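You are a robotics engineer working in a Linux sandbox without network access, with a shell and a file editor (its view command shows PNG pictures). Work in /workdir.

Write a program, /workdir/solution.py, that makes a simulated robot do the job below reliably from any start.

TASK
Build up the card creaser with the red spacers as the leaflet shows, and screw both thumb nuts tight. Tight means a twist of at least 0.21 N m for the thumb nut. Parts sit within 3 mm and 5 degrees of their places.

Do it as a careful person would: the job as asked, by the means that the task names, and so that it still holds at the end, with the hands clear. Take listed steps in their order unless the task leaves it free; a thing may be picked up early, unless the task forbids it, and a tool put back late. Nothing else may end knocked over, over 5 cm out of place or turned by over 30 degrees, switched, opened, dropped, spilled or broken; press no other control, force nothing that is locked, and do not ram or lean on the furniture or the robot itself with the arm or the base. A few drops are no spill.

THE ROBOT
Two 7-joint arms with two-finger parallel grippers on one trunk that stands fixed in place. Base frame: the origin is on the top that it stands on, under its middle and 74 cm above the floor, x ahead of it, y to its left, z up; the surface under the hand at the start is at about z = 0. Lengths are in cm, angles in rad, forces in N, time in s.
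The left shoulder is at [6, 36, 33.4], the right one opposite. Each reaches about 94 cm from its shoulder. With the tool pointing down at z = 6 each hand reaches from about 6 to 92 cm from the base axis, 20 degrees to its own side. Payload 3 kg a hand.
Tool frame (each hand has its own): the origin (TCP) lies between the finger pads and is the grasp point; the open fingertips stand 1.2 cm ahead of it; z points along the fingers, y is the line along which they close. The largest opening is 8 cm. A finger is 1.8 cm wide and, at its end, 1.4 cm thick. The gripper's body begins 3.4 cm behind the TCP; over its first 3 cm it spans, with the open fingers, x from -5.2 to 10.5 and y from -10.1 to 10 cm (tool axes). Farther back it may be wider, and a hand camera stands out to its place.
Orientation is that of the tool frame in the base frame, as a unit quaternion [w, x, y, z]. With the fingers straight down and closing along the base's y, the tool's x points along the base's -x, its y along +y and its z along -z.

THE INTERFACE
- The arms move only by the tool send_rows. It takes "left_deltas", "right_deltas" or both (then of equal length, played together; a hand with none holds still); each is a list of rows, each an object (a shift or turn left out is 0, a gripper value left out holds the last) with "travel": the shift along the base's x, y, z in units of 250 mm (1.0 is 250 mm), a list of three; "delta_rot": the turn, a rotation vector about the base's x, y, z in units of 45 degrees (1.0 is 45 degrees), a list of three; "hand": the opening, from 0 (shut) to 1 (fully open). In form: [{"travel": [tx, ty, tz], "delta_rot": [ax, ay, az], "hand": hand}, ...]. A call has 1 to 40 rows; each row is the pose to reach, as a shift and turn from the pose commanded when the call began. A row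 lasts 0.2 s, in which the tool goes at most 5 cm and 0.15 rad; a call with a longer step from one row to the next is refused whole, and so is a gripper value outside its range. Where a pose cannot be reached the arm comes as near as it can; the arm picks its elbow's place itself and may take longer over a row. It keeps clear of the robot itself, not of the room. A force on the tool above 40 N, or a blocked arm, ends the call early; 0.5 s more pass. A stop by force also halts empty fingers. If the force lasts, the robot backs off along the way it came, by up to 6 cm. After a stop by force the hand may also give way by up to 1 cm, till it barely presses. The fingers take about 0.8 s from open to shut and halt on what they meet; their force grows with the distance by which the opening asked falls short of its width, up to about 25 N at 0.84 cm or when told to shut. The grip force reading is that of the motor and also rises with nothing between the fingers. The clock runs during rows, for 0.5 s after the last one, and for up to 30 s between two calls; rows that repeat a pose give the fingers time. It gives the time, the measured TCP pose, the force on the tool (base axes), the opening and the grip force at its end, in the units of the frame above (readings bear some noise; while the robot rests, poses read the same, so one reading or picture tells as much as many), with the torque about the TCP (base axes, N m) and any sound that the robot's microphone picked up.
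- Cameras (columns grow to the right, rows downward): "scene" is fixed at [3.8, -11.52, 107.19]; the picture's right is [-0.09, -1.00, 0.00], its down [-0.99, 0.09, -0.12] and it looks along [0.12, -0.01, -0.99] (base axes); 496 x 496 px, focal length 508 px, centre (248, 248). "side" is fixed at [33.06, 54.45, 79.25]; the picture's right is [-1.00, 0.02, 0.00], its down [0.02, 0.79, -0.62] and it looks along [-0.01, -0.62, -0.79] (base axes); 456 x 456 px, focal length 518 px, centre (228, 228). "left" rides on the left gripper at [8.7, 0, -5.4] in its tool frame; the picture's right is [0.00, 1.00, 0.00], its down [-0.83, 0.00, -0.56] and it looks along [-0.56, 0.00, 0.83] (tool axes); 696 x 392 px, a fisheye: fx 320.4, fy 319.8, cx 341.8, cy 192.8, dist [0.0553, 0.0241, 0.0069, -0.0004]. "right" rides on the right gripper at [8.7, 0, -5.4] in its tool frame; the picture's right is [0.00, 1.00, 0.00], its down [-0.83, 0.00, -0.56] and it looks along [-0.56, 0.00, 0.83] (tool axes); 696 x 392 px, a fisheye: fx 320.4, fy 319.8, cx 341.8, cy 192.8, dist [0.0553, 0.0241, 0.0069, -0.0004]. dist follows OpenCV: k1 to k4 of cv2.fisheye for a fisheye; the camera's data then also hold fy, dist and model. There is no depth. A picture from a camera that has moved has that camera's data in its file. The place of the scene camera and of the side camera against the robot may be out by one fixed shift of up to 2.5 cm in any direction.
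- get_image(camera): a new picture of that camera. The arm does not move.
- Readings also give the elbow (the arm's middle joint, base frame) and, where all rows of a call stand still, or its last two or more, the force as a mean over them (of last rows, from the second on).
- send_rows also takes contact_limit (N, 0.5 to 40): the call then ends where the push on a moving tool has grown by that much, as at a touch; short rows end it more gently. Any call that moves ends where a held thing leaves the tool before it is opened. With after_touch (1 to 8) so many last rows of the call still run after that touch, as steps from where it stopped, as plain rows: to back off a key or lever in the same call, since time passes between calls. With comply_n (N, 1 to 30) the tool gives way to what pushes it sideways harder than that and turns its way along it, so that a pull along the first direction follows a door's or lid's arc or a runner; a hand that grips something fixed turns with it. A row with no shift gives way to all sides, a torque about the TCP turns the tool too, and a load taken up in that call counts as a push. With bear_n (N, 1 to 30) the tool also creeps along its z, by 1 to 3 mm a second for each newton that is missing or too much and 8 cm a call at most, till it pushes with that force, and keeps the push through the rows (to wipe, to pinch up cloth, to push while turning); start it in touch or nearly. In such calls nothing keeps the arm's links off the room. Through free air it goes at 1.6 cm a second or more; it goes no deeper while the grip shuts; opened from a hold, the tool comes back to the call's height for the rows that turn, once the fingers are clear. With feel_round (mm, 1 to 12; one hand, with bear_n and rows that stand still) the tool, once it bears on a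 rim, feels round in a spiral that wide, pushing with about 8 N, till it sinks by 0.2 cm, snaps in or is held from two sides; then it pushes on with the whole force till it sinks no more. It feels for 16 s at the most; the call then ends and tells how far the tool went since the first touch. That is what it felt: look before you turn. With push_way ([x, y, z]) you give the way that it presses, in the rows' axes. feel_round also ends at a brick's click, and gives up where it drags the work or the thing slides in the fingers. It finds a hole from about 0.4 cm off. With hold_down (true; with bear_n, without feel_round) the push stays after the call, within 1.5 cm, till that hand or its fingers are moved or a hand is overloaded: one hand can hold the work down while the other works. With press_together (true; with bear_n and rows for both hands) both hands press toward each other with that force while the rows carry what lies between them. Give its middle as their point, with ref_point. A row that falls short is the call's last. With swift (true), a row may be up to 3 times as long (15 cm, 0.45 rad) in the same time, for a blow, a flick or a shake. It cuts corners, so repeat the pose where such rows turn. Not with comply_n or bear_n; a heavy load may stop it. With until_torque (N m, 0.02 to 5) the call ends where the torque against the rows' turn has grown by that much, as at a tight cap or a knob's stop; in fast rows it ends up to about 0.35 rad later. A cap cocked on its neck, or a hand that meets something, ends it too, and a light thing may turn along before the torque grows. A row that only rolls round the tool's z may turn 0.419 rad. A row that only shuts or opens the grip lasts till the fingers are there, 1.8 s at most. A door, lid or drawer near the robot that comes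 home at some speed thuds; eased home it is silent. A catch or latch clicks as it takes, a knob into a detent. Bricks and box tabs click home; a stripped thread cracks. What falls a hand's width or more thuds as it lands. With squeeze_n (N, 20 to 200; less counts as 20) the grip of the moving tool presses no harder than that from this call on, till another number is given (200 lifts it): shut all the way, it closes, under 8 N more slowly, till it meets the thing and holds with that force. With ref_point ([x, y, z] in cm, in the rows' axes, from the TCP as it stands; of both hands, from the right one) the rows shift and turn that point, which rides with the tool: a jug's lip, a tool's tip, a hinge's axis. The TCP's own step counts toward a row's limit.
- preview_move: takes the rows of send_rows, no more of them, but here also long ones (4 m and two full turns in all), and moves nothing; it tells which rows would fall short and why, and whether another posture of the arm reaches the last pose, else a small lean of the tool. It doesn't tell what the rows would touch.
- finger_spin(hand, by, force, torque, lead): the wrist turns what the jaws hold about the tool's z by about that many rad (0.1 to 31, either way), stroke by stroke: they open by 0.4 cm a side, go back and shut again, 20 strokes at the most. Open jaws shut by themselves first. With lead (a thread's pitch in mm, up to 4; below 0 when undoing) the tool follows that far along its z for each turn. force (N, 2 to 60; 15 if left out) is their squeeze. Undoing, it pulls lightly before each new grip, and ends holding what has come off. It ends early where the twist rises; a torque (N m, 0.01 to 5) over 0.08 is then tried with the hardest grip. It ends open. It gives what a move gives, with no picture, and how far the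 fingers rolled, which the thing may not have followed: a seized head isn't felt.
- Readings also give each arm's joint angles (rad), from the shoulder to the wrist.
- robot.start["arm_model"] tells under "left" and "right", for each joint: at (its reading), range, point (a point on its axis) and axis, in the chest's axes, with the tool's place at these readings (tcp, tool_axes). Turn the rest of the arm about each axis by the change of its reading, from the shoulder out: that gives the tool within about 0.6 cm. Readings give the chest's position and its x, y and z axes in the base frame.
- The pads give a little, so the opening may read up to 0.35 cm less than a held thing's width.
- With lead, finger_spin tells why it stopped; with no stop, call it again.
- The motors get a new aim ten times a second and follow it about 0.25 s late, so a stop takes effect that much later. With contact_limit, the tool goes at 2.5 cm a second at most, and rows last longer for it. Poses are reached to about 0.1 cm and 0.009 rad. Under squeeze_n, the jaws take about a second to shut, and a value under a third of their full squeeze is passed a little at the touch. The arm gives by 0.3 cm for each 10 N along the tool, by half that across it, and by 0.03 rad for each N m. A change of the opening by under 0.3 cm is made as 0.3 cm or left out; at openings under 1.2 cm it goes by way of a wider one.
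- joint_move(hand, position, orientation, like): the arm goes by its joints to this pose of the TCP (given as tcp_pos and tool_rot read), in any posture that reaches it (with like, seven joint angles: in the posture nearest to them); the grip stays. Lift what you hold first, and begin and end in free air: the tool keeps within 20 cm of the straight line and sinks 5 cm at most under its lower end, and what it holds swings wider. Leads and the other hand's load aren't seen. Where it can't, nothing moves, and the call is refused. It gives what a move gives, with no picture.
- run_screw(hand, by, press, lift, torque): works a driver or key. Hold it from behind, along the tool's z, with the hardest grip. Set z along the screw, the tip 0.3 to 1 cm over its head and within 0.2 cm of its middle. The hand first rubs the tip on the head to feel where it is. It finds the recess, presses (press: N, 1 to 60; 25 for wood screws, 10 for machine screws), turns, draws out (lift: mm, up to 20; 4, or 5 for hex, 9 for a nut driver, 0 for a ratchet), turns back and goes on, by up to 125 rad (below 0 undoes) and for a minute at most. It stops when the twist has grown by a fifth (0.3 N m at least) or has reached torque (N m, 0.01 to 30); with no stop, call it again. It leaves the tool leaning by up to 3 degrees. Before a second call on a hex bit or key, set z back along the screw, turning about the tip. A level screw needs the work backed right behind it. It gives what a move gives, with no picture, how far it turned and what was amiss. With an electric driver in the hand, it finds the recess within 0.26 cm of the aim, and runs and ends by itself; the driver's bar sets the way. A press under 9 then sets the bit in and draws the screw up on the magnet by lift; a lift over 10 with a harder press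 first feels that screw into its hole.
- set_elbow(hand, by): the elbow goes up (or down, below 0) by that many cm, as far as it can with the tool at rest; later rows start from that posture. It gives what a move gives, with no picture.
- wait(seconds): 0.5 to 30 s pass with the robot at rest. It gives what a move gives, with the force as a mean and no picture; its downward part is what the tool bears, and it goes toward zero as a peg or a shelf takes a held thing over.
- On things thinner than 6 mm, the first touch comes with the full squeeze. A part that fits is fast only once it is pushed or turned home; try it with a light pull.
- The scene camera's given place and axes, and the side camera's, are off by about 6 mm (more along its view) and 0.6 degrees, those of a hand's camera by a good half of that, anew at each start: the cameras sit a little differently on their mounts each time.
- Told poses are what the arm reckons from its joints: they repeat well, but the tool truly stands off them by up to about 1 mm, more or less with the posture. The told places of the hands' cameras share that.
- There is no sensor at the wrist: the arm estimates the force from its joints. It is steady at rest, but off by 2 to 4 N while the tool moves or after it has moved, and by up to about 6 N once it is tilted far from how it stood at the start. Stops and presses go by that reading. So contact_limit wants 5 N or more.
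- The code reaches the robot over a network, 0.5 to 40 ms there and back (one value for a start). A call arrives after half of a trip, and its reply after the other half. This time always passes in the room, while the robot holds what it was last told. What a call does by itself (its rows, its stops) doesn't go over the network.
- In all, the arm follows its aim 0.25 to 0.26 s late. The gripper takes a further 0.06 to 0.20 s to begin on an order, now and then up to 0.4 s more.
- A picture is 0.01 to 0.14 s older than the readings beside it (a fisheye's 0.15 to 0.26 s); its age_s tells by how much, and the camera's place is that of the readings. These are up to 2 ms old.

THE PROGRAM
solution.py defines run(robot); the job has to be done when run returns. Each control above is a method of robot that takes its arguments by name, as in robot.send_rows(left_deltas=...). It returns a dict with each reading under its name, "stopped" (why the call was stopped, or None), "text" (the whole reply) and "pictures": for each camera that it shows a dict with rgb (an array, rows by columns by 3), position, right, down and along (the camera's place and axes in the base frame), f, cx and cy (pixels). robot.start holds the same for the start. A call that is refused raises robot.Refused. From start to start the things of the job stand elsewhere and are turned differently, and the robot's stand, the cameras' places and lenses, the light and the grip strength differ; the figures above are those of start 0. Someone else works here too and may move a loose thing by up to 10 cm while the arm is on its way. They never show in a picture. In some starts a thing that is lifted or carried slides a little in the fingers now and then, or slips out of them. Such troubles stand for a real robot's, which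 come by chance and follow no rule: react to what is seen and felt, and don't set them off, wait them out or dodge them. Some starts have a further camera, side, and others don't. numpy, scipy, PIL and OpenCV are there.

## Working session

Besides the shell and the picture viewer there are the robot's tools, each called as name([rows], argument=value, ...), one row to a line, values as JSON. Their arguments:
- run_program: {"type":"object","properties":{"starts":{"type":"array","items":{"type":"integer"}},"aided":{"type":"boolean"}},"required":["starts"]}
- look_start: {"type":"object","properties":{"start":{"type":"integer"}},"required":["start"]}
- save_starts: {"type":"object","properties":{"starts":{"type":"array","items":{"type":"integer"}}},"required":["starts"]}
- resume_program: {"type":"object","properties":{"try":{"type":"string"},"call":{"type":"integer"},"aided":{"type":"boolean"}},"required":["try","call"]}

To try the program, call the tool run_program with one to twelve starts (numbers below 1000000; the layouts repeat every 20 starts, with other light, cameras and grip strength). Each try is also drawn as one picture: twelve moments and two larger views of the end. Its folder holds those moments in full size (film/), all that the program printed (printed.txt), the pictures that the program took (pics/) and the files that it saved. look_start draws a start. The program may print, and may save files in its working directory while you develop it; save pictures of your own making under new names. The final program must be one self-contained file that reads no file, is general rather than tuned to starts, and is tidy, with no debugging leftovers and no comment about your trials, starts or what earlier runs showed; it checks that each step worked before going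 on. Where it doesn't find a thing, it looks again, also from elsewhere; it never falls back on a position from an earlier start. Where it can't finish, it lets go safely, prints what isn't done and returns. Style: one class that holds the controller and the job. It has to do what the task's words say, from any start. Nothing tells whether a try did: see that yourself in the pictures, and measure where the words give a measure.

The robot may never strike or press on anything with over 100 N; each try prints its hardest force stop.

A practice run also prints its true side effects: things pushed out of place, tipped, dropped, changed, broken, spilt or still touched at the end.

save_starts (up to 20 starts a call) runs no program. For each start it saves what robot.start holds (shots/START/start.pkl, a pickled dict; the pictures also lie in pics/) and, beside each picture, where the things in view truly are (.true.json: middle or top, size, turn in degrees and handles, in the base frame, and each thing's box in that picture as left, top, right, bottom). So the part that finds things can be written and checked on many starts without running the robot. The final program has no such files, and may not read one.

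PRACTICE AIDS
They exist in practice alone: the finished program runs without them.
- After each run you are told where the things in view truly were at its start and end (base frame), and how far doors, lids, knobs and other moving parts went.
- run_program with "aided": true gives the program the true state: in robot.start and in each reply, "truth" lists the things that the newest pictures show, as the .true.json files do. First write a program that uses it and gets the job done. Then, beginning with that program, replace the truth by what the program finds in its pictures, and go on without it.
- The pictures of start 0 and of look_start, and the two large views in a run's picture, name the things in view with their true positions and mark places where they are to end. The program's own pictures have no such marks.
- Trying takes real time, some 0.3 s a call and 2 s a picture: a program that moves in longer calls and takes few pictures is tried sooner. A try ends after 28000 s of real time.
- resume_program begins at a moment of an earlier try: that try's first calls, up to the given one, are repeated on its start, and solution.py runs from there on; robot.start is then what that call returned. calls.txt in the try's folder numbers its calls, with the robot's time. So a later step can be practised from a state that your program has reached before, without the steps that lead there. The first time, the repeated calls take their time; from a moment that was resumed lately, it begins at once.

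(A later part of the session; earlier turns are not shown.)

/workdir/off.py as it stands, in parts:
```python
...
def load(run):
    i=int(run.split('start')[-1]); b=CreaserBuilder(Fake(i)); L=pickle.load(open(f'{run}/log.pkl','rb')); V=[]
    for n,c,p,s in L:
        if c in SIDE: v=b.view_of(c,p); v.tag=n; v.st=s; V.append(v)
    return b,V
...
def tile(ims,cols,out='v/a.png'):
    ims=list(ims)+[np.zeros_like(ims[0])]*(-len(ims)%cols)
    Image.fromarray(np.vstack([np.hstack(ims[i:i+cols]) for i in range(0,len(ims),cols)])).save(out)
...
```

run_program(starts=[66,67,60,62,73,63,64,74])

```text
start 66: the program ran to its end; ended at 1043 s after 555 calls; force stops 0; side effects: none; picture: runs/027_start66/film.png
truly, at the start (base frame, cm): steel collar middle [42.9, 9.3, 0.6], turned -168.0 degrees; creasing wheel middle [10.5, 1.2, 0.8], turned 166.0 degrees; long spacer middle [27.3, 23.1, 2.4], turned -35.0 degrees; creasing wheel middle [39.8, 23.6, 0.8], turned 141.0 degrees; steel collar middle [15.9, -16.5, 0.6], turned -104.0 degrees; steel collar middle [32.7, -22.3, 0.6], turned -99.0 degrees; rubber roller middle [26.0, -26.4, 0.8], turned -96.0 degrees; long spacer middle [22.4, -14.1, 2.4], turned 49.0 degrees; rubber roller middle [39.7, -27.5, 0.8], turned -161.0 degrees; steel collar middle [32.2, -15.9, 0.6], turned -160.0 degrees; shaft bridge middle [37.3, 3.3, 0.5], turned -176.0 degrees; thumb nut middle [17.9, 18.1, 0.9], turned 1.0 degrees; thumb nut middle [35.9, -43.8, 0.9], turned 119.0 degrees; creaser leaflet middle [58.6, 8.4, 13.3], turned -88.0 degrees; short spacer middle [25.0, -35.0, 1.6], turned -90.0 degrees
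truly, at the end (base frame, cm): steel collar middle [23.5, -0.2, 11.2], turned 118.0 degrees; creasing wheel middle [23.5, -0.2, 3.4], turned 40.0 degrees; long spacer middle [23.5, -5.9, 6.6], turned -48.0 degrees; creasing wheel middle [23.5, -0.1, 9.8], turned 81.0 degrees; steel collar middle [23.5, -5.8, 2.0], turned -70.0 degrees; steel collar middle [23.5, -5.9, 11.2], turned -84.0 degrees; rubber roller middle [23.5, -5.9, 9.8], turned -140.0 degrees; long spacer middle [23.5, -0.2, 6.6], turned 95.0 degrees; rubber roller middle [23.5, -5.8, 3.4], turned -161.0 degrees; steel collar middle [23.5, -0.2, 2.0], turned -115.0 degrees; shaft bridge middle [23.5, -3.0, 12.4], turned -90.0 degrees; thumb nut middle [23.5, -0.1, 13.8], turned -114.0 degrees; thumb nut middle [23.5, -5.8, 13.8], turned 109.0 degrees
The creaser is built and both nuts are tight.

start 67: the program ran to its end; ended at 2696 s after 1540 calls; force stops 0; side effects: none; picture: runs/027_start67/film.png
truly, at the start (base frame, cm): steel collar middle [35.2, 0.4, 0.6], turned 132.0 degrees; creasing wheel middle [7.5, 23.0, 0.8], turned 152.0 degrees; long spacer middle [28.5, 34.3, 2.4], turned 3.0 degrees; creasing wheel middle [22.6, 16.7, 0.8], turned 154.0 degrees; steel collar middle [38.2, 25.6, 0.6], turned 30.0 degrees; steel collar middle [37.1, -8.3, 0.6], turned 160.0 degrees; rubber roller middle [5.9, -13.0, 0.8], turned -68.0 degrees; long spacer middle [40.9, -44.5, 2.4], turned 70.0 degrees; rubber roller middle [10.6, -0.3, 0.8], turned 140.0 degrees; steel collar middle [41.9, -17.8, 0.6], turned 115.0 degrees; shaft bridge middle [33.2, -26.0, 0.5], turned 127.0 degrees; thumb nut middle [36.0, -13.8, 0.9], turned -5.0 degrees; thumb nut middle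 [15.2, -25.4, 0.9], turned 73.0 degrees; creaser leaflet middle [57.0, -7.3, 13.3], turned -89.0 degrees
truly, at the end (base frame, cm): steel collar middle [23.5, -0.1, 2.0], turned 103.0 degrees; creasing wheel middle [23.5, -0.1, 9.8], turned -75.0 degrees; long spacer middle [23.5, -0.2, 6.6], turned -88.0 degrees; creasing wheel middle [23.5, -0.1, 3.4], turned 137.0 degrees; steel collar middle [23.5, -5.8, 11.2], turned 30.0 degrees; steel collar middle [23.5, -5.8, 2.0], turned 165.0 degrees; rubber roller middle [23.5, -5.9, 9.8], turned 100.0 degrees; long spacer middle [23.5, -5.8, 6.6], turned 179.0 degrees; rubber roller middle [23.5, -5.9, 3.4], turned -166.0 degrees; steel collar middle [23.5, -0.1, 11.2], turned -170.0 degrees; shaft bridge middle [23.5, -2.9, 12.4], turned 90.0 degrees; thumb nut middle [23.5, -0.1, 13.8], turned -101.0 degrees; thumb nut middle [35.5, -7.1, 0.9], turned -105.0 degrees
Setback: the spacer slipped out of the fingers.
Setback: the right hand cannot get down to [ 8. 23.  2.].
Setback: the wheel slipped out of the fingers.
Setback: the nut slipped out of the fingers.
Setback: the nut does not go on its shaft.
Setback: the nut does not go on its shaft.
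Setback: the nut does not go on its shaft.
Setback: the nut does not go on its shaft.
Setback: the nut does not go on its shaft.
Setback: the nut does not get tight.
Setback: no hand gets at the nut at [20.  0.].
Setback: the nut does not go on its shaft.
Setback: the nut does not go on its shaft.
Setback: the nut does not go on its shaft.
Setback: the nut does not go on its shaft.
Not done: nut

start 60: the program ran to its end; ended at 884 s after 618 calls; force stops 0; side effects: none; picture: runs/027_start60/film.png
truly, at the start (base frame, cm): steel collar middle [15.7, 0.8, 0.6], turned 99.0 degrees; creasing wheel middle [17.5, 22.4, 0.8], turned 59.0 degrees; long spacer middle [38.2, 26.4, 2.4], turned -80.0 degrees; creasing wheel middle [32.6, 14.7, 0.8], turned -110.0 degrees; steel collar middle [33.4, -7.4, 0.6], turned 88.0 degrees; steel collar middle [25.2, 13.5, 0.6], turned 100.0 degrees; rubber roller middle [40.4, -9.9, 0.8], turned -103.0 degrees; long spacer middle [29.6, -45.7, 2.4], turned 34.0 degrees; rubber roller middle [30.6, -14.4, 0.8], turned 89.0 degrees; steel collar middle [9.5, -24.1, 0.6], turned -140.0 degrees; shaft bridge middle [35.4, -23.8, 0.5], turned 29.0 degrees; thumb nut middle [13.7, -14.2, 0.9], turned -8.0 degrees; thumb nut middle [33.0, -36.5, 0.9], turned -2.0 degrees; creaser leaflet middle [57.3, -10.5, 13.3], turned -90.0 degrees; short spacer middle [25.0, -35.0, 1.6], turned -90.0 degrees
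truly, at the end (base frame, cm): steel collar middle [23.5, -0.2, 2.0], turned 99.0 degrees; creasing wheel middle [23.5, -0.2, 9.8], turned 75.0 degrees; long spacer middle [23.5, -0.1, 6.6], turned -80.0 degrees; creasing wheel middle [23.5, -0.2, 3.4], turned -108.0 degrees; steel collar middle [23.5, -5.8, 2.0], turned 120.0 degrees; steel collar middle [23.5, -0.2, 11.2], turned 71.0 degrees; rubber roller middle [23.5, -5.9, 9.8], turned -29.0 degrees; long spacer middle [23.5, -5.9, 6.6], turned -147.0 degrees; rubber roller middle [23.5, -5.9, 3.4], turned 59.0 degrees; steel collar middle [9.5, -24.1, 0.6], turned -140.0 degrees; shaft bridge middle [35.4, -23.8, 0.5], turned 29.0 degrees; thumb nut middle [13.7, -14.2, 0.9], turned -8.0 degrees; thumb nut middle [33.0, -36.5, 0.9], turned -2.0 degrees
Setback: no hand has a good view of both shafts.
Setback: the collar is not between the fingers.
Setback: the right hand cannot get down to [ 10. -24.   2.].
Setback: the right hand cannot get down to [ 10. -24.   2.].
Setback: the right hand cannot get down to [ 10. -24.   2.].
Setback: the right hand cannot get down to [ 10. -24.   2.].
Setback: no hand gets at the collar at [  9. -24.].
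Setback: the right hand cannot get down to [ 10. -24.   2.].
Setback: the right hand cannot get down to [ 10. -24.   2.].
Setback: the right hand cannot get down to [ 10. -24.   2.].
Setback: the right hand cannot get down to [ 10. -24.   2.].
Setback: no hand gets at the collar at [  9. -24.].
Setback: the right hand cannot get down to [ 10. -24.   2.].
Setback: the right hand cannot get down to [ 10. -24.   2.].
Not done: collar, bridge, nut, nut

start 62: the program ran to its end; ended at 1217 s after 685 calls; force stops 0; side effects: none; picture: runs/027_start62/film.png
truly, at the start (base frame, cm): steel collar middle [14.0, 25.5, 0.6], turned -2.0 degrees; creasing wheel middle [24.6, 36.1, 0.8], turned -89.0 degrees; long spacer middle [9.6, 16.6, 2.4], turned 30.0 degrees; creasing wheel middle [33.7, 12.0, 0.8], turned -99.0 degrees; steel collar middle [31.9, 32.8, 0.6], turned 162.0 degrees; steel collar middle [10.9, 9.8, 0.6], turned 177.0 degrees; rubber roller middle [35.7, -18.4, 0.8], turned -170.0 degrees; long spacer middle [39.3, -28.4, 2.4], turned -113.0 degrees; rubber roller middle [11.4, -12.3, 0.8], turned -103.0 degrees; steel collar middle [36.2, -41.8, 0.6], turned 82.0 degrees; shaft bridge middle [24.4, 18.9, 0.5], turned -75.0 degrees; thumb nut middle [28.5, -15.3, 0.9], turned 134.0 degrees; thumb nut middle [16.7, -22.4, 0.9], turned -21.0 degrees; creaser leaflet middle [56.2, -9.7, 13.3], turned -102.0 degrees; short spacer middle [25.0, -35.0, 1.6], turned -90.0 degrees
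truly, at the end (base frame, cm): steel collar middle [23.5, -5.8, 11.2], turned 95.0 degrees; creasing wheel middle [23.5, -0.1, 9.8], turned 91.0 degrees; long spacer middle [23.5, -5.9, 6.6], turned -15.0 degrees; creasing wheel middle [23.5, -0.1, 3.4], turned -104.0 degrees; steel collar middle [23.5, -0.2, 2.0], turned 145.0 degrees; steel collar middle [23.5, -5.9, 2.0], turned -142.0 degrees; rubber roller middle [23.5, -5.9, 3.4], turned 146.0 degrees; long spacer middle [23.5, -0.1, 6.6], turned 172.0 degrees; rubber roller middle [23.5, -5.8, 9.8], turned -14.0 degrees; steel collar middle [23.5, -0.1, 11.2], turned 111.0 degrees; shaft bridge middle [23.5, -3.0, 12.4], turned -90.0 degrees; thumb nut middle [23.5, -0.1, 13.8], turned 52.0 degrees; thumb nut middle [23.5, -5.8, 13.8], turned -119.0 degrees
Setback: the collar is not between the fingers.
The creaser is built and both nuts are tight.

start 73: the program ran to its end; ended at 1281 s after 721 calls; force stops 0; side effects: none; picture: runs/027_start73/film.png
truly, at the start (base frame, cm): steel collar middle [12.0, 12.5, 0.6], turned -158.0 degrees; creasing wheel middle [40.6, 28.5, 0.8], turned 156.0 degrees; long spacer middle [15.9, 29.7, 2.4], turned -74.0 degrees; creasing wheel middle [32.6, 45.0, 0.8], turned -46.0 degrees; steel collar middle [26.9, 26.7, 0.6], turned 81.0 degrees; steel collar middle [17.3, -30.0, 0.6], turned 140.0 degrees; rubber roller middle [35.8, 15.7, 0.8], turned 153.0 degrees; long spacer middle [23.0, -20.0, 2.4], turned -11.0 degrees; rubber roller middle [42.0, -11.8, 0.8], turned 137.0 degrees; steel collar middle [8.2, -15.2, 0.6], turned -95.0 degrees; shaft bridge middle [31.4, 0.4, 0.5], turned -105.0 degrees; thumb nut middle [42.6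, -0.6, 0.9], turned 144.0 degrees; thumb nut middle [12.7, -3.3, 0.9], turned -162.0 degrees; short spacer middle [25.0, 39.0, 1.6], turned -90.0 degrees; creaser leaflet middle [57.0, 17.5, 13.3], turned -87.0 degrees
truly, at the end (base frame, cm): steel collar middle [23.5, 9.8, 2.0], turned 110.0 degrees; creasing wheel middle [23.5, 9.9, 3.4], turned -132.0 degrees; long spacer middle [23.5, 4.2, 6.6], turned 106.0 degrees; creasing wheel middle [23.5, 9.8, 9.8], turned 175.0 degrees; steel collar middle [23.5, 9.8, 11.2], turned 107.0 degrees; steel collar middle [23.5, 4.1, 11.2], turned 165.0 degrees; rubber roller middle [23.5, 4.2, 3.4], turned 169.0 degrees; long spacer middle [23.5, 9.8, 6.6], turned 65.0 degrees; rubber roller middle [23.5, 4.1, 9.8], turned 136.0 degrees; shaft bridge middle [23.5, 7.0, 12.4], turned -90.0 degrees; thumb nut middle [23.5, 9.8, 13.8], turned 109.0 degrees; thumb nut middle [23.5, 4.2, 13.8], turned -54.0 degrees
Setback: the collar slipped out of the fingers.
The creaser is built and both nuts are tight.

start 63: the program ran to its end; ended at 1151 s after 623 calls; force stops 0; side effects: none; picture: runs/027_start63/film.png
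truly, at the start (base frame, cm): steel collar middle [41.3, 19.4, 0.6], turned -127.0 degrees; creasing wheel middle [27.6, 32.1, 0.8], turned 101.0 degrees; long spacer middle [36.1, 33.4, 2.4], turned -144.0 degrees; creasing wheel middle [7.7, 13.4, 0.8], turned 117.0 degrees; steel collar middle [30.7, 15.4, 0.6], turned 135.0 degrees; steel collar middle [12.9, 6.1, 0.6], turned -104.0 degrees; rubber roller middle [41.7, -9.9, 0.8], turned -161.0 degrees; long spacer middle [31.6, -24.6, 2.4], turned -59.0 degrees; rubber roller middle [42.8, -22.6, 0.8], turned -51.0 degrees; steel collar middle [32.1, -11.8, 0.6], turned 39.0 degrees; shaft bridge middle [42.1, 1.6, 0.5], turned -63.0 degrees; thumb nut middle [28.6, -1.9, 0.9], turned -93.0 degrees; thumb nut middle [31.5, 23.9, 0.9], turned 13.0 degrees; creaser leaflet middle [58.8, 12.8, 13.3], turned -92.0 degrees; short spacer middle [25.0, 39.0, 1.6], turned -90.0 degrees; short spacer middle [25.0, -25.0, 1.6], turned -90.0 degrees
truly, at the end (base frame, cm): steel collar middle [23.5, 9.9, 11.2], turned -68.0 degrees; creasing wheel middle [23.5, 9.8, 9.8], turned 146.0 degrees; long spacer middle [23.5, 4.2, 6.6], turned -160.0 degrees; creasing wheel middle [23.5, 9.9, 3.4], turned -108.0 degrees; steel collar middle [23.5, 9.9, 2.0], turned -136.0 degrees; steel collar middle [23.5, 4.1, 2.0], turned 128.0 degrees; rubber roller middle [23.5, 4.2, 3.4], turned -131.0 degrees; long spacer middle [23.5, 9.8, 6.6], turned -29.0 degrees; rubber roller middle [23.5, 4.1, 9.8], turned -51.0 degrees; steel collar middle [23.5, 4.1, 11.2], turned 39.0 degrees; shaft bridge middle [23.5, 7.0, 12.4], turned -90.0 degrees; thumb nut middle [23.5, 4.1, 13.8], turned 126.0 degrees; thumb nut middle [23.5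, 9.8, 13.8], turned -97.0 degrees
The creaser is built and both nuts are tight.

start 64: the program ran to its end; ended at 1268 s after 685 calls; force stops 0; side effects: none; picture: runs/027_start64/film.png
truly, at the start (base frame, cm): steel collar middle [29.0, -31.4, 0.6], turned 141.0 degrees; creasing wheel middle [35.0, -0.3, 0.8], turned 175.0 degrees; long spacer middle [23.6, 12.2, 2.4], turned -92.0 degrees; creasing wheel middle [23.2, 27.0, 0.8], turned -29.0 degrees; steel collar middle [46.4, 20.1, 0.6], turned -54.0 degrees; steel collar middle [29.5, -25.1, 0.6], turned -76.0 degrees; rubber roller middle [7.4, -19.3, 0.8], turned -79.0 degrees; long spacer middle [33.4, -43.1, 2.4], turned 23.0 degrees; rubber roller middle [17.3, -28.8, 0.8], turned -8.0 degrees; steel collar middle [14.0, -4.8, 0.6], turned 123.0 degrees; shaft bridge middle [48.6, -40.2, 0.5], turned -44.0 degrees; thumb nut middle [40.0, -25.3, 0.9], turned -5.0 degrees; thumb nut middle [32.2, 9.0, 0.9], turned 46.0 degrees; creaser leaflet middle [57.4, -10.8, 13.3], turned -89.0 degrees; short spacer middle [25.0, -45.0, 1.6], turned -90.0 degrees; short spacer middle [25.0, 19.0, 1.6], turned -90.0 degrees
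truly, at the end (base frame, cm): steel collar middle [23.5, -10.2, 11.2], turned 141.0 degrees; creasing wheel middle [23.5, -10.2, 3.4], turned 174.0 degrees; long spacer middle [23.5, -10.2, 6.6], turned -79.0 degrees; creasing wheel middle [23.5, -10.1, 9.8], turned 31.0 degrees; steel collar middle [23.5, -15.8, 2.0], turned -80.0 degrees; steel collar middle [23.5, -10.2, 2.0], turned -60.0 degrees; rubber roller middle [23.5, -15.9, 9.8], turned -105.0 degrees; long spacer middle [23.5, -15.9, 6.6], turned -27.0 degrees; rubber roller middle [23.5, -15.8, 3.4], turned 75.0 degrees; steel collar middle [23.5, -15.8, 11.2], turned 47.0 degrees; shaft bridge middle [23.5, -13.0, 12.4], turned 90.0 degrees; thumb nut middle [23.5, -15.8, 13.8], turned -164.0 degrees; thumb nut middle [23.5, -10.1, 13.8], turned -63.0 degrees
Setback: the spacer slipped out of the fingers.
The creaser is built and both nuts are tight.

start 74: the program ran to its end; ended at 1484 s after 818 calls; force stops 0; side effects: none; picture: runs/027_start74/film.png
truly, at the start (base frame, cm): steel collar middle [21.3, -26.9, 0.6], turned 158.0 degrees; creasing wheel middle [24.3, 4.5, 0.8], turned -173.0 degrees; long spacer middle [43.0, 11.3, 2.4], turned 13.0 degrees; creasing wheel middle [31.2, 27.9, 0.8], turned -84.0 degrees; steel collar middle [33.8, -37.0, 0.6], turned 173.0 degrees; steel collar middle [12.2, -21.1, 0.6], turned 70.0 degrees; rubber roller middle [24.2, -34.9, 0.8], turned 44.0 degrees; long spacer middle [35.9, -29.6, 2.4], turned -125.0 degrees; rubber roller middle [36.2, -6.6, 0.8], turned 119.0 degrees; steel collar middle [4.6, -15.5, 0.6], turned -50.0 degrees; shaft bridge middle [33.8, -45.0, 0.5], turned -133.0 degrees; thumb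 nut middle [29.6, 15.0, 0.9], turned 92.0 degrees; thumb nut middle [11.7, -5.2, 0.9], turned -159.0 degrees; creaser leaflet middle [57.8, -13.7, 13.3], turned -92.0 degrees; short spacer middle [25.0, -45.0, 1.6], turned -90.0 degrees
truly, at the end (base frame, cm): steel collar middle [23.5, -15.9, 11.2], turned 8.0 degrees; creasing wheel middle [23.5, -10.2, 3.4], turned -170.0 degrees; long spacer middle [23.5, -15.8, 6.6], turned -1.0 degrees; creasing wheel middle [23.5, -10.1, 9.8], turned -130.0 degrees; steel collar middle [23.5, -15.8, 2.0], turned -64.0 degrees; steel collar middle [23.5, -10.2, 2.0], turned 7.0 degrees; rubber roller middle [23.5, -15.9, 9.8], turned 52.0 degrees; long spacer middle [23.5, -10.1, 6.6], turned -108.0 degrees; rubber roller middle [23.5, -15.9, 3.4], turned 136.0 degrees; steel collar middle [23.5, -10.2, 11.2], turned -35.0 degrees; shaft bridge middle [23.5, -13.0, 12.4], turned -90.0 degrees; thumb nut middle [23.5, -10.1, 13.8], turned -37.0 degrees; thumb nut middle [23.5, -15.8, 13.8], turned 130.0 degrees
Setback: the wheel is no longer where it was.
Setback: the roller slipped out of the fingers.
Setback: the roller slipped out of the fingers.
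Setback: the nut slipped out of the fingers.
The creaser is built and both nuts are tight.
```

```bash
cd /workdir; ls runs/027_start67 | head; ls runs/027_start67/pics | wc -l; wc -l runs/027_start67/calls.txt; head -c 1500 runs/027_start67/calls.txt; cat off.py; cat t23.py; cat rec.py
```

```text
calls.txt
film
film.png
pics
printed.txt
solution.py
570
1540 runs/027_start67/calls.txt
1 1.8 s joint_move
2 3.3 s joint_move
3 4.7 s joint_move
4 6.5 s joint_move
5 7.5 s wait
6 7.5 s get_image
7 11.3 s joint_move
8 12.3 s wait
9 12.3 s get_image
10 15.5 s joint_move
11 16.5 s wait
12 16.5 s get_image
13 18.7 s joint_move
14 20.7 s joint_move
15 22.4 s joint_move
16 23.4 s wait
17 23.4 s get_image
18 27.3 s joint_move
19 28.3 s wait
20 28.3 s get_image
21 31.4 s joint_move
22 32.5 s wait
23 32.5 s get_image
24 36.9 s joint_move
25 37.9 s wait
26 37.9 s get_image
27 39.0 s joint_move
28 40.0 s wait
29 40.0 s get_image
30 41.2 s joint_move
31 42.2 s wait
32 42.2 s get_image
33 43.3 s joint_move
34 44.3 s wait
35 44.3 s get_image
36 47.2 s joint_move
37 48.2 s wait
38 48.3 s get_image
39 51.1 s joint_move
40 52.2 s wait
41 52.2 s get_image
42 55.1 s joint_move
43 56.1 s wait
44 56.1 s get_image
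45 58.1 s joint_move
46 59.9 s joint_move
47 61.8 s joint_move
48 63.6 s joint_move
49 64.7 s wait
50 64.7 s get_image
51 65.8 s joint_move
52 66.8 s wait
53 66.8 s get_image
54 68.2 s joint_move
55 69.2 s wait
56 69.2 s get_image
57 70.4 s joint_move
58 71.4 s wait
59 71.4 s get_image
60 74.3 s joint_move
61 75.4 s wait
62 75.4 s get_image
63 78.2 s joint_move
64 79.3 s wait
65 79.3 s get_image
66 82.2 s joint_move
67 83.2 s wait
68 83.2 s get_image
69 106.8 s send_rows
70 110.5 s joint_move
71 111.5 s joint_move
72 112.5 s wait
73 112.6 s get_image
74 112.7 s preview_move
75 116.9 s send_rows
76 117.9 s wait
77 117.9 s get_image
78 119.6 s send_rows
79 120.6 s wait
80 120import pickle,glob,numpy as np,cv2,time
from core import *
from PIL import Image
np.set_printoptions(precision=2,suppress=True,linewidth=170)
NAME={'steel collar':'collar','creasing wheel':'wheel','rubber roller':'roller','long spacer':'spacer','short spacer':'short spacer','shaft bridge':'bridge','thumb nut':'nut'}
class Fake:
    def __init__(s,i): s.start=pickle.load(open(f'/workdir/shots/{i%20}/start.pkl','rb'))
def load(run):
    i=int(run.split('start')[-1]); b=CreaserBuilder(Fake(i)); L=pickle.load(open(f'{run}/log.pkl','rb')); V=[]
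    for n,c,p,s in L:
        if c in SIDE: v=b.view_of(c,p); v.tag=n; v.st=s; V.append(v)
    return b,V
def truths(V):
    T=[]
    for v in V:
        for t in v.st.get('truth',[]):
            if not any(u['name']==t['name'] and np.allclose(u['centre'],t['centre'],atol=.5) for u in T): T.append(t)
    return T
def draw(b,v,parts,box=None,k=3):
    im=cv2.resize(v.lens['rgb'],None,fx=k,fy=k,interpolation=cv2.INTER_CUBIC)
    for p in parts:
        m=b.match_edges(v,b.outline(p.kind),p.centre,p.axes,2)
        for P,col,r in((b.project(v,m.points@p.axes.T+p.centre),(255,0,255),18),(m.pixels,(0,255,255),12)):
            for q in P: cv2.circle(im,tuple((((q+.5)*k-.5)*16).astype(int)),r,col,-1,cv2.LINE_AA,4)
    if box is not None:
        c=b.project(v,parts[0].centre).astype(int); x=int(np.clip(c[0]-box[0]//2,0,696-box[0])); y=int(np.clip(c[1]-box[1]//2,0,392-box[1])); im=im[y*k:(y+box[1])*k,x*k:(x+box[0])*k]
    return im
def tile(ims,cols,out='v/a.png'):
    ims=list(ims)+[np.zeros_like(ims[0])]*(-len(ims)%cols)
    Image.fromarray(np.vstack([np.hstack(ims[i:i+cols]) for i in range(0,len(ims),cols)])).save(out)
SURV=sorted(glob.glob('runs/01[34]_start*'))
def load2(run):
    b,V=load(run); b.mounts=V[-1].st['info']['mounts']; b.base=V[-1].st['info']['base']; return b,V
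def zoom(b,v,P,size=(200,150),k=4):
    c=b.project(v,np.array(P,float)).astype(int); x=int(np.clip(c[0]-size[0]//2,0,696-size[0])); y=int(np.clip(c[1]-size[1]//2,0,392-size[1]))
    return cv2.resize(v.lens['rgb'][y:y+size[1],x:x+size[0]],None,fx=k,fy=k,interpolation=cv2.INTER_CUBIC)
def surv(n):
    run,P,snap,T=pickle.load(open(f'/workdir/surv/{n}.pkl','rb')); b=CreaserBuilder(Fake(int(run.split('start')[-1]))); vars(b).update(snap); b.held=None
    for t in T: t['kind']=NAME[t['name']]; t['c']=np.array(t['centre'],float); t['tl']=min(t['tilt'],180-t['tilt'])
    return b,[b.view_of(c,p) for c,p in P],T
def tiltof(p): return np.degrees(np.arccos(min(1,abs(p.axes[2,2]))))
from off import *
def at(run,n):
    b,V=load(run); v=V[n]; vars(b).update(pickle.loads(v.st['info']['snap'])); return b,V
if __name__=='__main__':
    b,V=at('runs/023_start47',158)
    ims=[zoom(b,V[155],[15.24,-25.4,.9],k=2),zoom(b,V[156],[15.24,-25.4,.9],k=2),zoom(b,V[157],[15.26,-20.55,5.93],k=2),zoom(b,V[158],[35.5,-11.5,.9],k=2)]
    ims+=[zoom(b,V[k],[23.5,-5.85,8],k=2) for k in(72,73)]
    b,V=at('runs/023_start46',64); ims+=[zoom(b,V[k],[29.6,12.9,.8],(400,300),k=1) for k in(63,64)]
    tile(ims,4)
import pickle, time, numpy as np
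class Rec:
    "robot proxy that logs pictures and calls"
    def __init__(s,robot): s.r=robot; s.start=robot.start; s.Refused=robot.Refused; s.log=[]; s.calls=[]; s.tag=''; s.st=dict(robot.start); s.n=0; s.info=None
    def __getattr__(s,name):
        f=getattr(s.r,name)
        def g(**kw):
            t=time.time(); s.n+=1
            try: r=f(**kw)
            except s.Refused as e: s.calls.append((name,kw,{'refused':str(e)},time.time()-t)); raise
            s.st.update(r); lite={k:v for k,v in s.st.items() if k not in('pictures','arm_model')}
            s.calls.append((name,kw,{k:v for k,v in r.items() if k not in('pictures','truth')},time.time()-t))
            if name=='get_image': s.log.append((s.tag,kw['camera'],r['pictures'][kw['camera']],{**lite,'call':s.n,'info':s.info() if s.info else None}))
            return r
        return g
    def save(s): pickle.dump(s.log,open('log.pkl','wb')); pickle.dump(s.calls,open('calls.pkl','wb'))
```

View /workdir/runs/027_start67/film.png

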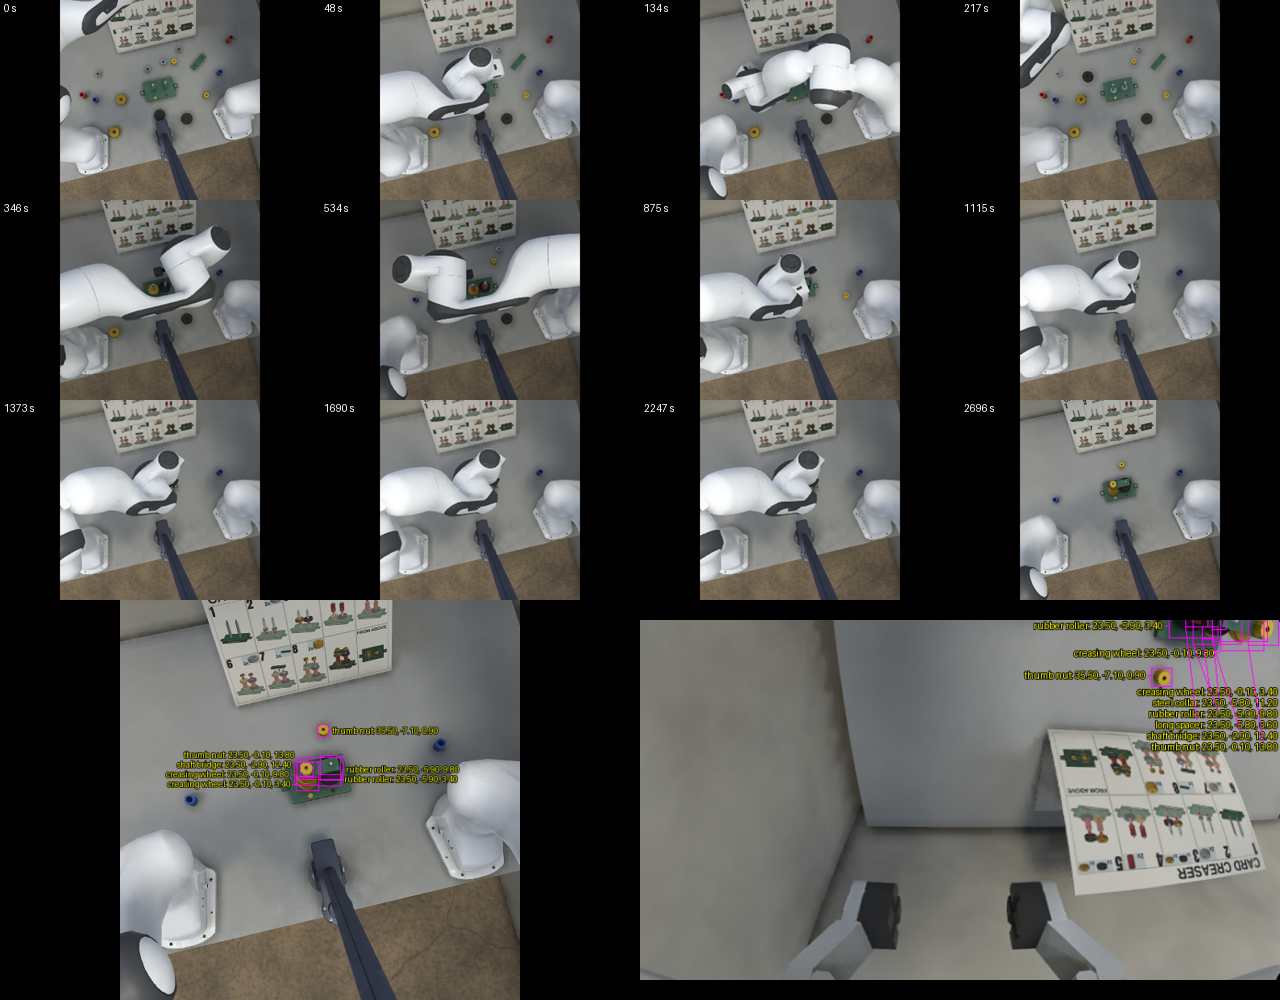

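```bash
cd /workdir; ls runs/027_start67/pics | tail -4; cat runs/027_start67/pics/$(ls runs/027_start67/pics | grep json | tail -1); echo; grep -n finger_spin runs/027_start67/calls.txt; cat > t26.py <<'E'
import json,glob,sys,numpy as np
from scipy.spatial.transform import Rotation as R
run=sys.argv[1]; a,b=int(sys.argv[2]),int(sys.argv[3])
calls=[l.split() for l in open(run+'/calls.txt')]; G=[c for c in calls if c[3]=='get_image']
fs=[f for f in sorted(glob.glob(run+'/pics/*.json')) if 'true' not in f and not f.split('/')[-1].startswith('000')]
print(len(G),len(fs))
for k,(f,g) in enumerate(zip(fs,G)):
    if a<=int(g[0])<=b:
        j=json.load(open(f)); C=np.array([j['right'],j['down'],j['along']]).T
        M=np.array([[0,1,0],[-.83,0,-.56],[-.56,0,.83]]).T; T=C@M.T; p=np.array(j['position'])-T@[8.7,0,-5.4]
        print(f.split('/')[-1][:-5],g[0],g[1],p.round(1),'yaw',round(np.degrees(np.arctan2(T[1,1],T[0,1]))-90))
E
python t26.py runs/027_start67 640 900
```

```text
992_left.json
992_left.png
999_left.json
999_left.png
{"position": [29.61, 0.2, 21.96], "right": [0.7047, -0.7095, -0.0008], "down": [-0.5862, -0.5828, 0.5628], "along": [-0.3997, -0.3962, -0.8266], "f": 320.4, "cx": 341.8, "cy": 192.8, "fy": 319.8, "dist": [0.0553, 0.0241, 0.0069, -0.0004], "model": "fisheye", "age_s": 0.165}
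584:584 874.6 s finger_spin
585:585 951.7 s finger_spin
598:598 991.5 s finger_spin
1112:1112 1813.7 s finger_spin
1113:1113 1874.1 s finger_spin
1114:1114 1901.8 s finger_spin
1115:1115 1921.3 s finger_spin
1116:1116 1940.0 s finger_spin
1117:1117 1958.0 s finger_spin
1118:1118 1985.4 s finger_spin
281 281
162_left 640 1046.8 [23.5 -6.  16.9] yaw -90
170_left 644 1052.1 [23.5 -6.  18.5] yaw -90
173_left 647 1054.3 [23.4 -5.9 18.5] yaw -180
181_right 656 1066.5 [22.6 16.6  8.4] yaw -255
186_right 659 1071.4 [22.7 16.6  1.4] yaw -255
189_right 662 1075.6 [22.7 16.6  1.4] yaw -255
194_right 667 1083.1 [23.5 -0.2 17. ] yaw -270
202_right 670 1088.0 [23.6 -0.1 18.6] yaw 90
205_right 673 1092.2 [23.5 -0.2 18.6] yaw -180
211_right 678 1097.7 [33.5 11.1  8.3] yaw 90
215_right 682 1103.0 [33.6 11.   1.4] yaw 90
218_right 685 1105.2 [33.6 11.   1.3] yaw 90
224_right 691 1111.2 [23.6 -5.8 17. ] yaw 90
231_right 698 1122.4 [23.5 -5.8 18.6] yaw 90
235_right 705 1134.5 [23.4 -5.9 18.6] yaw -180
240_right 712 1146.6 [ 40.9 -44.5  11.2] yaw 15
244_right 719 1158.2 [ 40.9 -44.5   4.2] yaw 15
247_right 726 1169.9 [ 40.9 -44.5   4.2] yaw 15
255_right 733 1182.0 [ 36.1 -23.9  34. ] yaw 0
258_right 740 1193.2 [26. -6. 34.] yaw -180
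261_right 747 1204.2 [20.1  8.1 34. ] yaw -270
267_left 758 1217.8 [36.1 24.  33.9] yaw 0
270_left 762 1223.2 [26.  6. 34.] yaw -180
273_left 765 1225.4 [20.1 -8.1 33.9] yaw -90
282_right 770 1230.1 [30.8 33.6 10.8] yaw -195
286_right 777 1241.8 [28.5 34.2  4.2] yaw -195
290_right 784 1253.9 [28.5 34.2  4.2] yaw -195
293_right 791 1266.2 [30.8 33.6 10.8] yaw -195
304_right 798 1277.3 [29.5 23.  11.2] yaw -255
309_right 805 1289.3 [29.5 23.   4.3] yaw -255
312_right 812 1300.7 [29.5 23.   4.2] yaw -255
317_right 819 1312.2 [23.5 -0.1 19.8] yaw 90
325_right 826 1323.2 [23.5 -0.1 18.6] yaw 90
328_right 840 1342.5 [23.4 -0.2 18.7] yaw -180
334_right 844 1347.9 [ 40.5 -44.4   8.3] yaw 10
338_right 847 1349.9 [ 42.8 -44.    1.6] yaw 11
341_right 852 1354.6 [ 42.8 -44.    1.6] yaw 11
345_right 859 1365.7 [ 40.5 -44.4   8.2] yaw 11
357_right 866 1378.0 [ 43.6 -45.   11.2] yaw 15
362_right 873 1390.2 [ 44.5 -45.4   4.3] yaw 15
365_right 880 1402.3 [ 44.5 -45.4   4.3] yaw 15
370_right 887 1414.3 [23.5 -5.9 19.9] yaw 90
377_right 894 1426.5 [23.5 -5.8 18.6] yaw 90
```

```bash
cd /workdir; cat > t26.py <<'E'
import json,glob,sys,numpy as np
run=sys.argv[1]; a,b=int(sys.argv[2]),int(sys.argv[3])
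fs=sorted([f for f in glob.glob(run+'/pics/*.json') if 'true' not in f],key=lambda f:int(f.split('/')[-1].split('_')[0]))
for f in fs:
    n=int(f.split('/')[-1].split('_')[0])
    if a<=n<=b and ('left' in f or 'right' in f):
        j=json.load(open(f)); C=np.array([j['right'],j['down'],j['along']]).T
        M=np.array([[0,1,0],[-.83,0,-.56],[-.56,0,.83]]).T; T=C@M.T; p=np.array(j['position'])-T@[8.7,0,-5.4]
        print(f.split('/')[-1][:-5],p.round(2),'yaw',round(np.degrees(np.arctan2(T[1,1],T[0,1]))-90))
E
python t26.py runs/027_start67 560 790
```

```text
561_right [38.22 25.61  1.41] yaw 90
564_right [38.22 25.61  1.4 ] yaw 90
569_right [23.63 -5.78 16.96] yaw 90
577_right [23.63 -5.75 18.64] yaw 90
580_right [23.5  -5.88 18.6 ] yaw -180
587_left [ 33.28 -26.12   8.29] yaw -53
591_left [ 33.26 -26.12   1.33] yaw -53
594_left [ 33.27 -26.13   1.33] yaw -53
600_left [23.53 -3.04 17.04] yaw -90
608_left [23.5  -3.12 18.57] yaw -90
611_left [23.41 -3.05 18.54] yaw -180
616_left [ 36.01 -13.86   8.69] yaw -90
620_left [ 35.97 -13.88   1.62] yaw -90
623_left [ 35.97 -13.89   1.61] yaw -90
628_left [23.53 -0.2  17.34] yaw -90
654_left [23.48 -0.26 18.58] yaw -90
657_left [23.41 -0.19 18.55] yaw -180
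666_right [ 15.27 -20.37   6.65] yaw 90
670_right [ 15.28 -25.46   1.69] yaw 90
673_right [ 15.28 -25.46   1.68] yaw 90
676_right [ 15.25 -20.52   6.66] yaw 90
692_left [ 35.53 -11.13   8.64] yaw -75
696_left [ 35.49 -11.1    1.67] yaw -75
699_left [ 35.49 -11.09   1.66] yaw -75
709_right [ 36.09 -24.01  33.99] yaw 0
712_right [26.01 -6.05 34.04] yaw -180
715_right [20.02  8.05 34.01] yaw -270
720_left [36.04 23.96 33.93] yaw 0
723_left [25.91  5.99 33.93] yaw -180
726_left [20.05 -8.05 33.9 ] yaw -90
731_left [ 31.35 -13.38   8.66] yaw -90
735_left [ 31.34 -13.4    1.66] yaw -90
738_left [ 31.34 -13.4    1.66] yaw -90
744_left [23.5  -5.94 17.33] yaw -90
752_left [23.47 -5.91 16.66] yaw -135
759_left [23.45 -5.89 16.67] yaw -135
766_left [23.49 -5.67 16.65] yaw -135
773_left [23.41 -6.15 16.8 ] yaw -135
780_left [23.7  -5.92 16.85] yaw -135
788_left [23.25 -5.89 16.64] yaw -135
```

```bash
cd /workdir; sed -n '626,660p;741,768p' runs/027_start67/calls.txt | tr '\n' ';'; python - <<'E'
from off import *
def ld(n): return np.array(Image.open(glob.glob(f'runs/027_start67/pics/{n}_*.png')[0]).convert('RGB'))
tile([cv2.resize(ld(n)[130:392,200:500],None,fx=1.6,fy=1.6,interpolation=cv2.INTER_CUBIC) for n in (623,628,654,738,744,752)],3)
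E
```

```text
626 1026.0 s joint_move;627 1027.9 s joint_move;628 1029.7 s joint_move;629 1029.7 s preview_move;630 1034.1 s send_rows;631 1035.0 s send_rows;632 1036.5 s send_rows;633 1037.6 s send_rows;634 1039.1 s joint_move;635 1040.6 s joint_move;636 1042.1 s joint_move;637 1043.9 s joint_move;638 1045.7 s joint_move;639 1046.8 s wait;640 1046.8 s get_image;641 1047.0 s preview_move;642 1051.1 s send_rows;643 1052.1 s wait;644 1052.1 s get_image;645 1053.3 s send_rows;646 1054.3 s wait;647 1054.3 s get_image;648 1055.9 s send_rows;649 1056.8 s joint_move;650 1058.1 s joint_move;651 1059.2 s send_rows;652 1061.0 s joint_move;653 1063.0 s joint_move;654 1065.5 s joint_move;655 1066.5 s wait;656 1066.5 s get_image;657 1070.3 s joint_move;658 1071.4 s wait;659 1071.4 s get_image;660 1074.5 s joint_move;741 1195.0 s joint_move;742 1197.6 s send_rows;743 1199.7 s send_rows;744 1202.2 s send_rows;745 1203.1 s send_rows;746 1204.2 s wait;747 1204.2 s get_image;748 1205.3 s joint_move;749 1207.5 s joint_move;750 1208.6 s joint_move;751 1208.7 s preview_move;752 1212.8 s send_rows;753 1213.7 s send_rows;754 1215.2 s send_rows;755 1216.0 s send_rows;756 1216.8 s joint_move;757 1217.8 s wait;758 1217.8 s get_image;759 1218.0 s preview_move;760 1222.1 s send_rows;761 1223.1 s wait;762 1223.2 s get_image;763 1224.3 s send_rows;764 1225.4 s wait;765 1225.4 s get_image;766 1226.9 s send_rows;767 1227.9 s joint_move;768 1229.1 s joint_move;
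```

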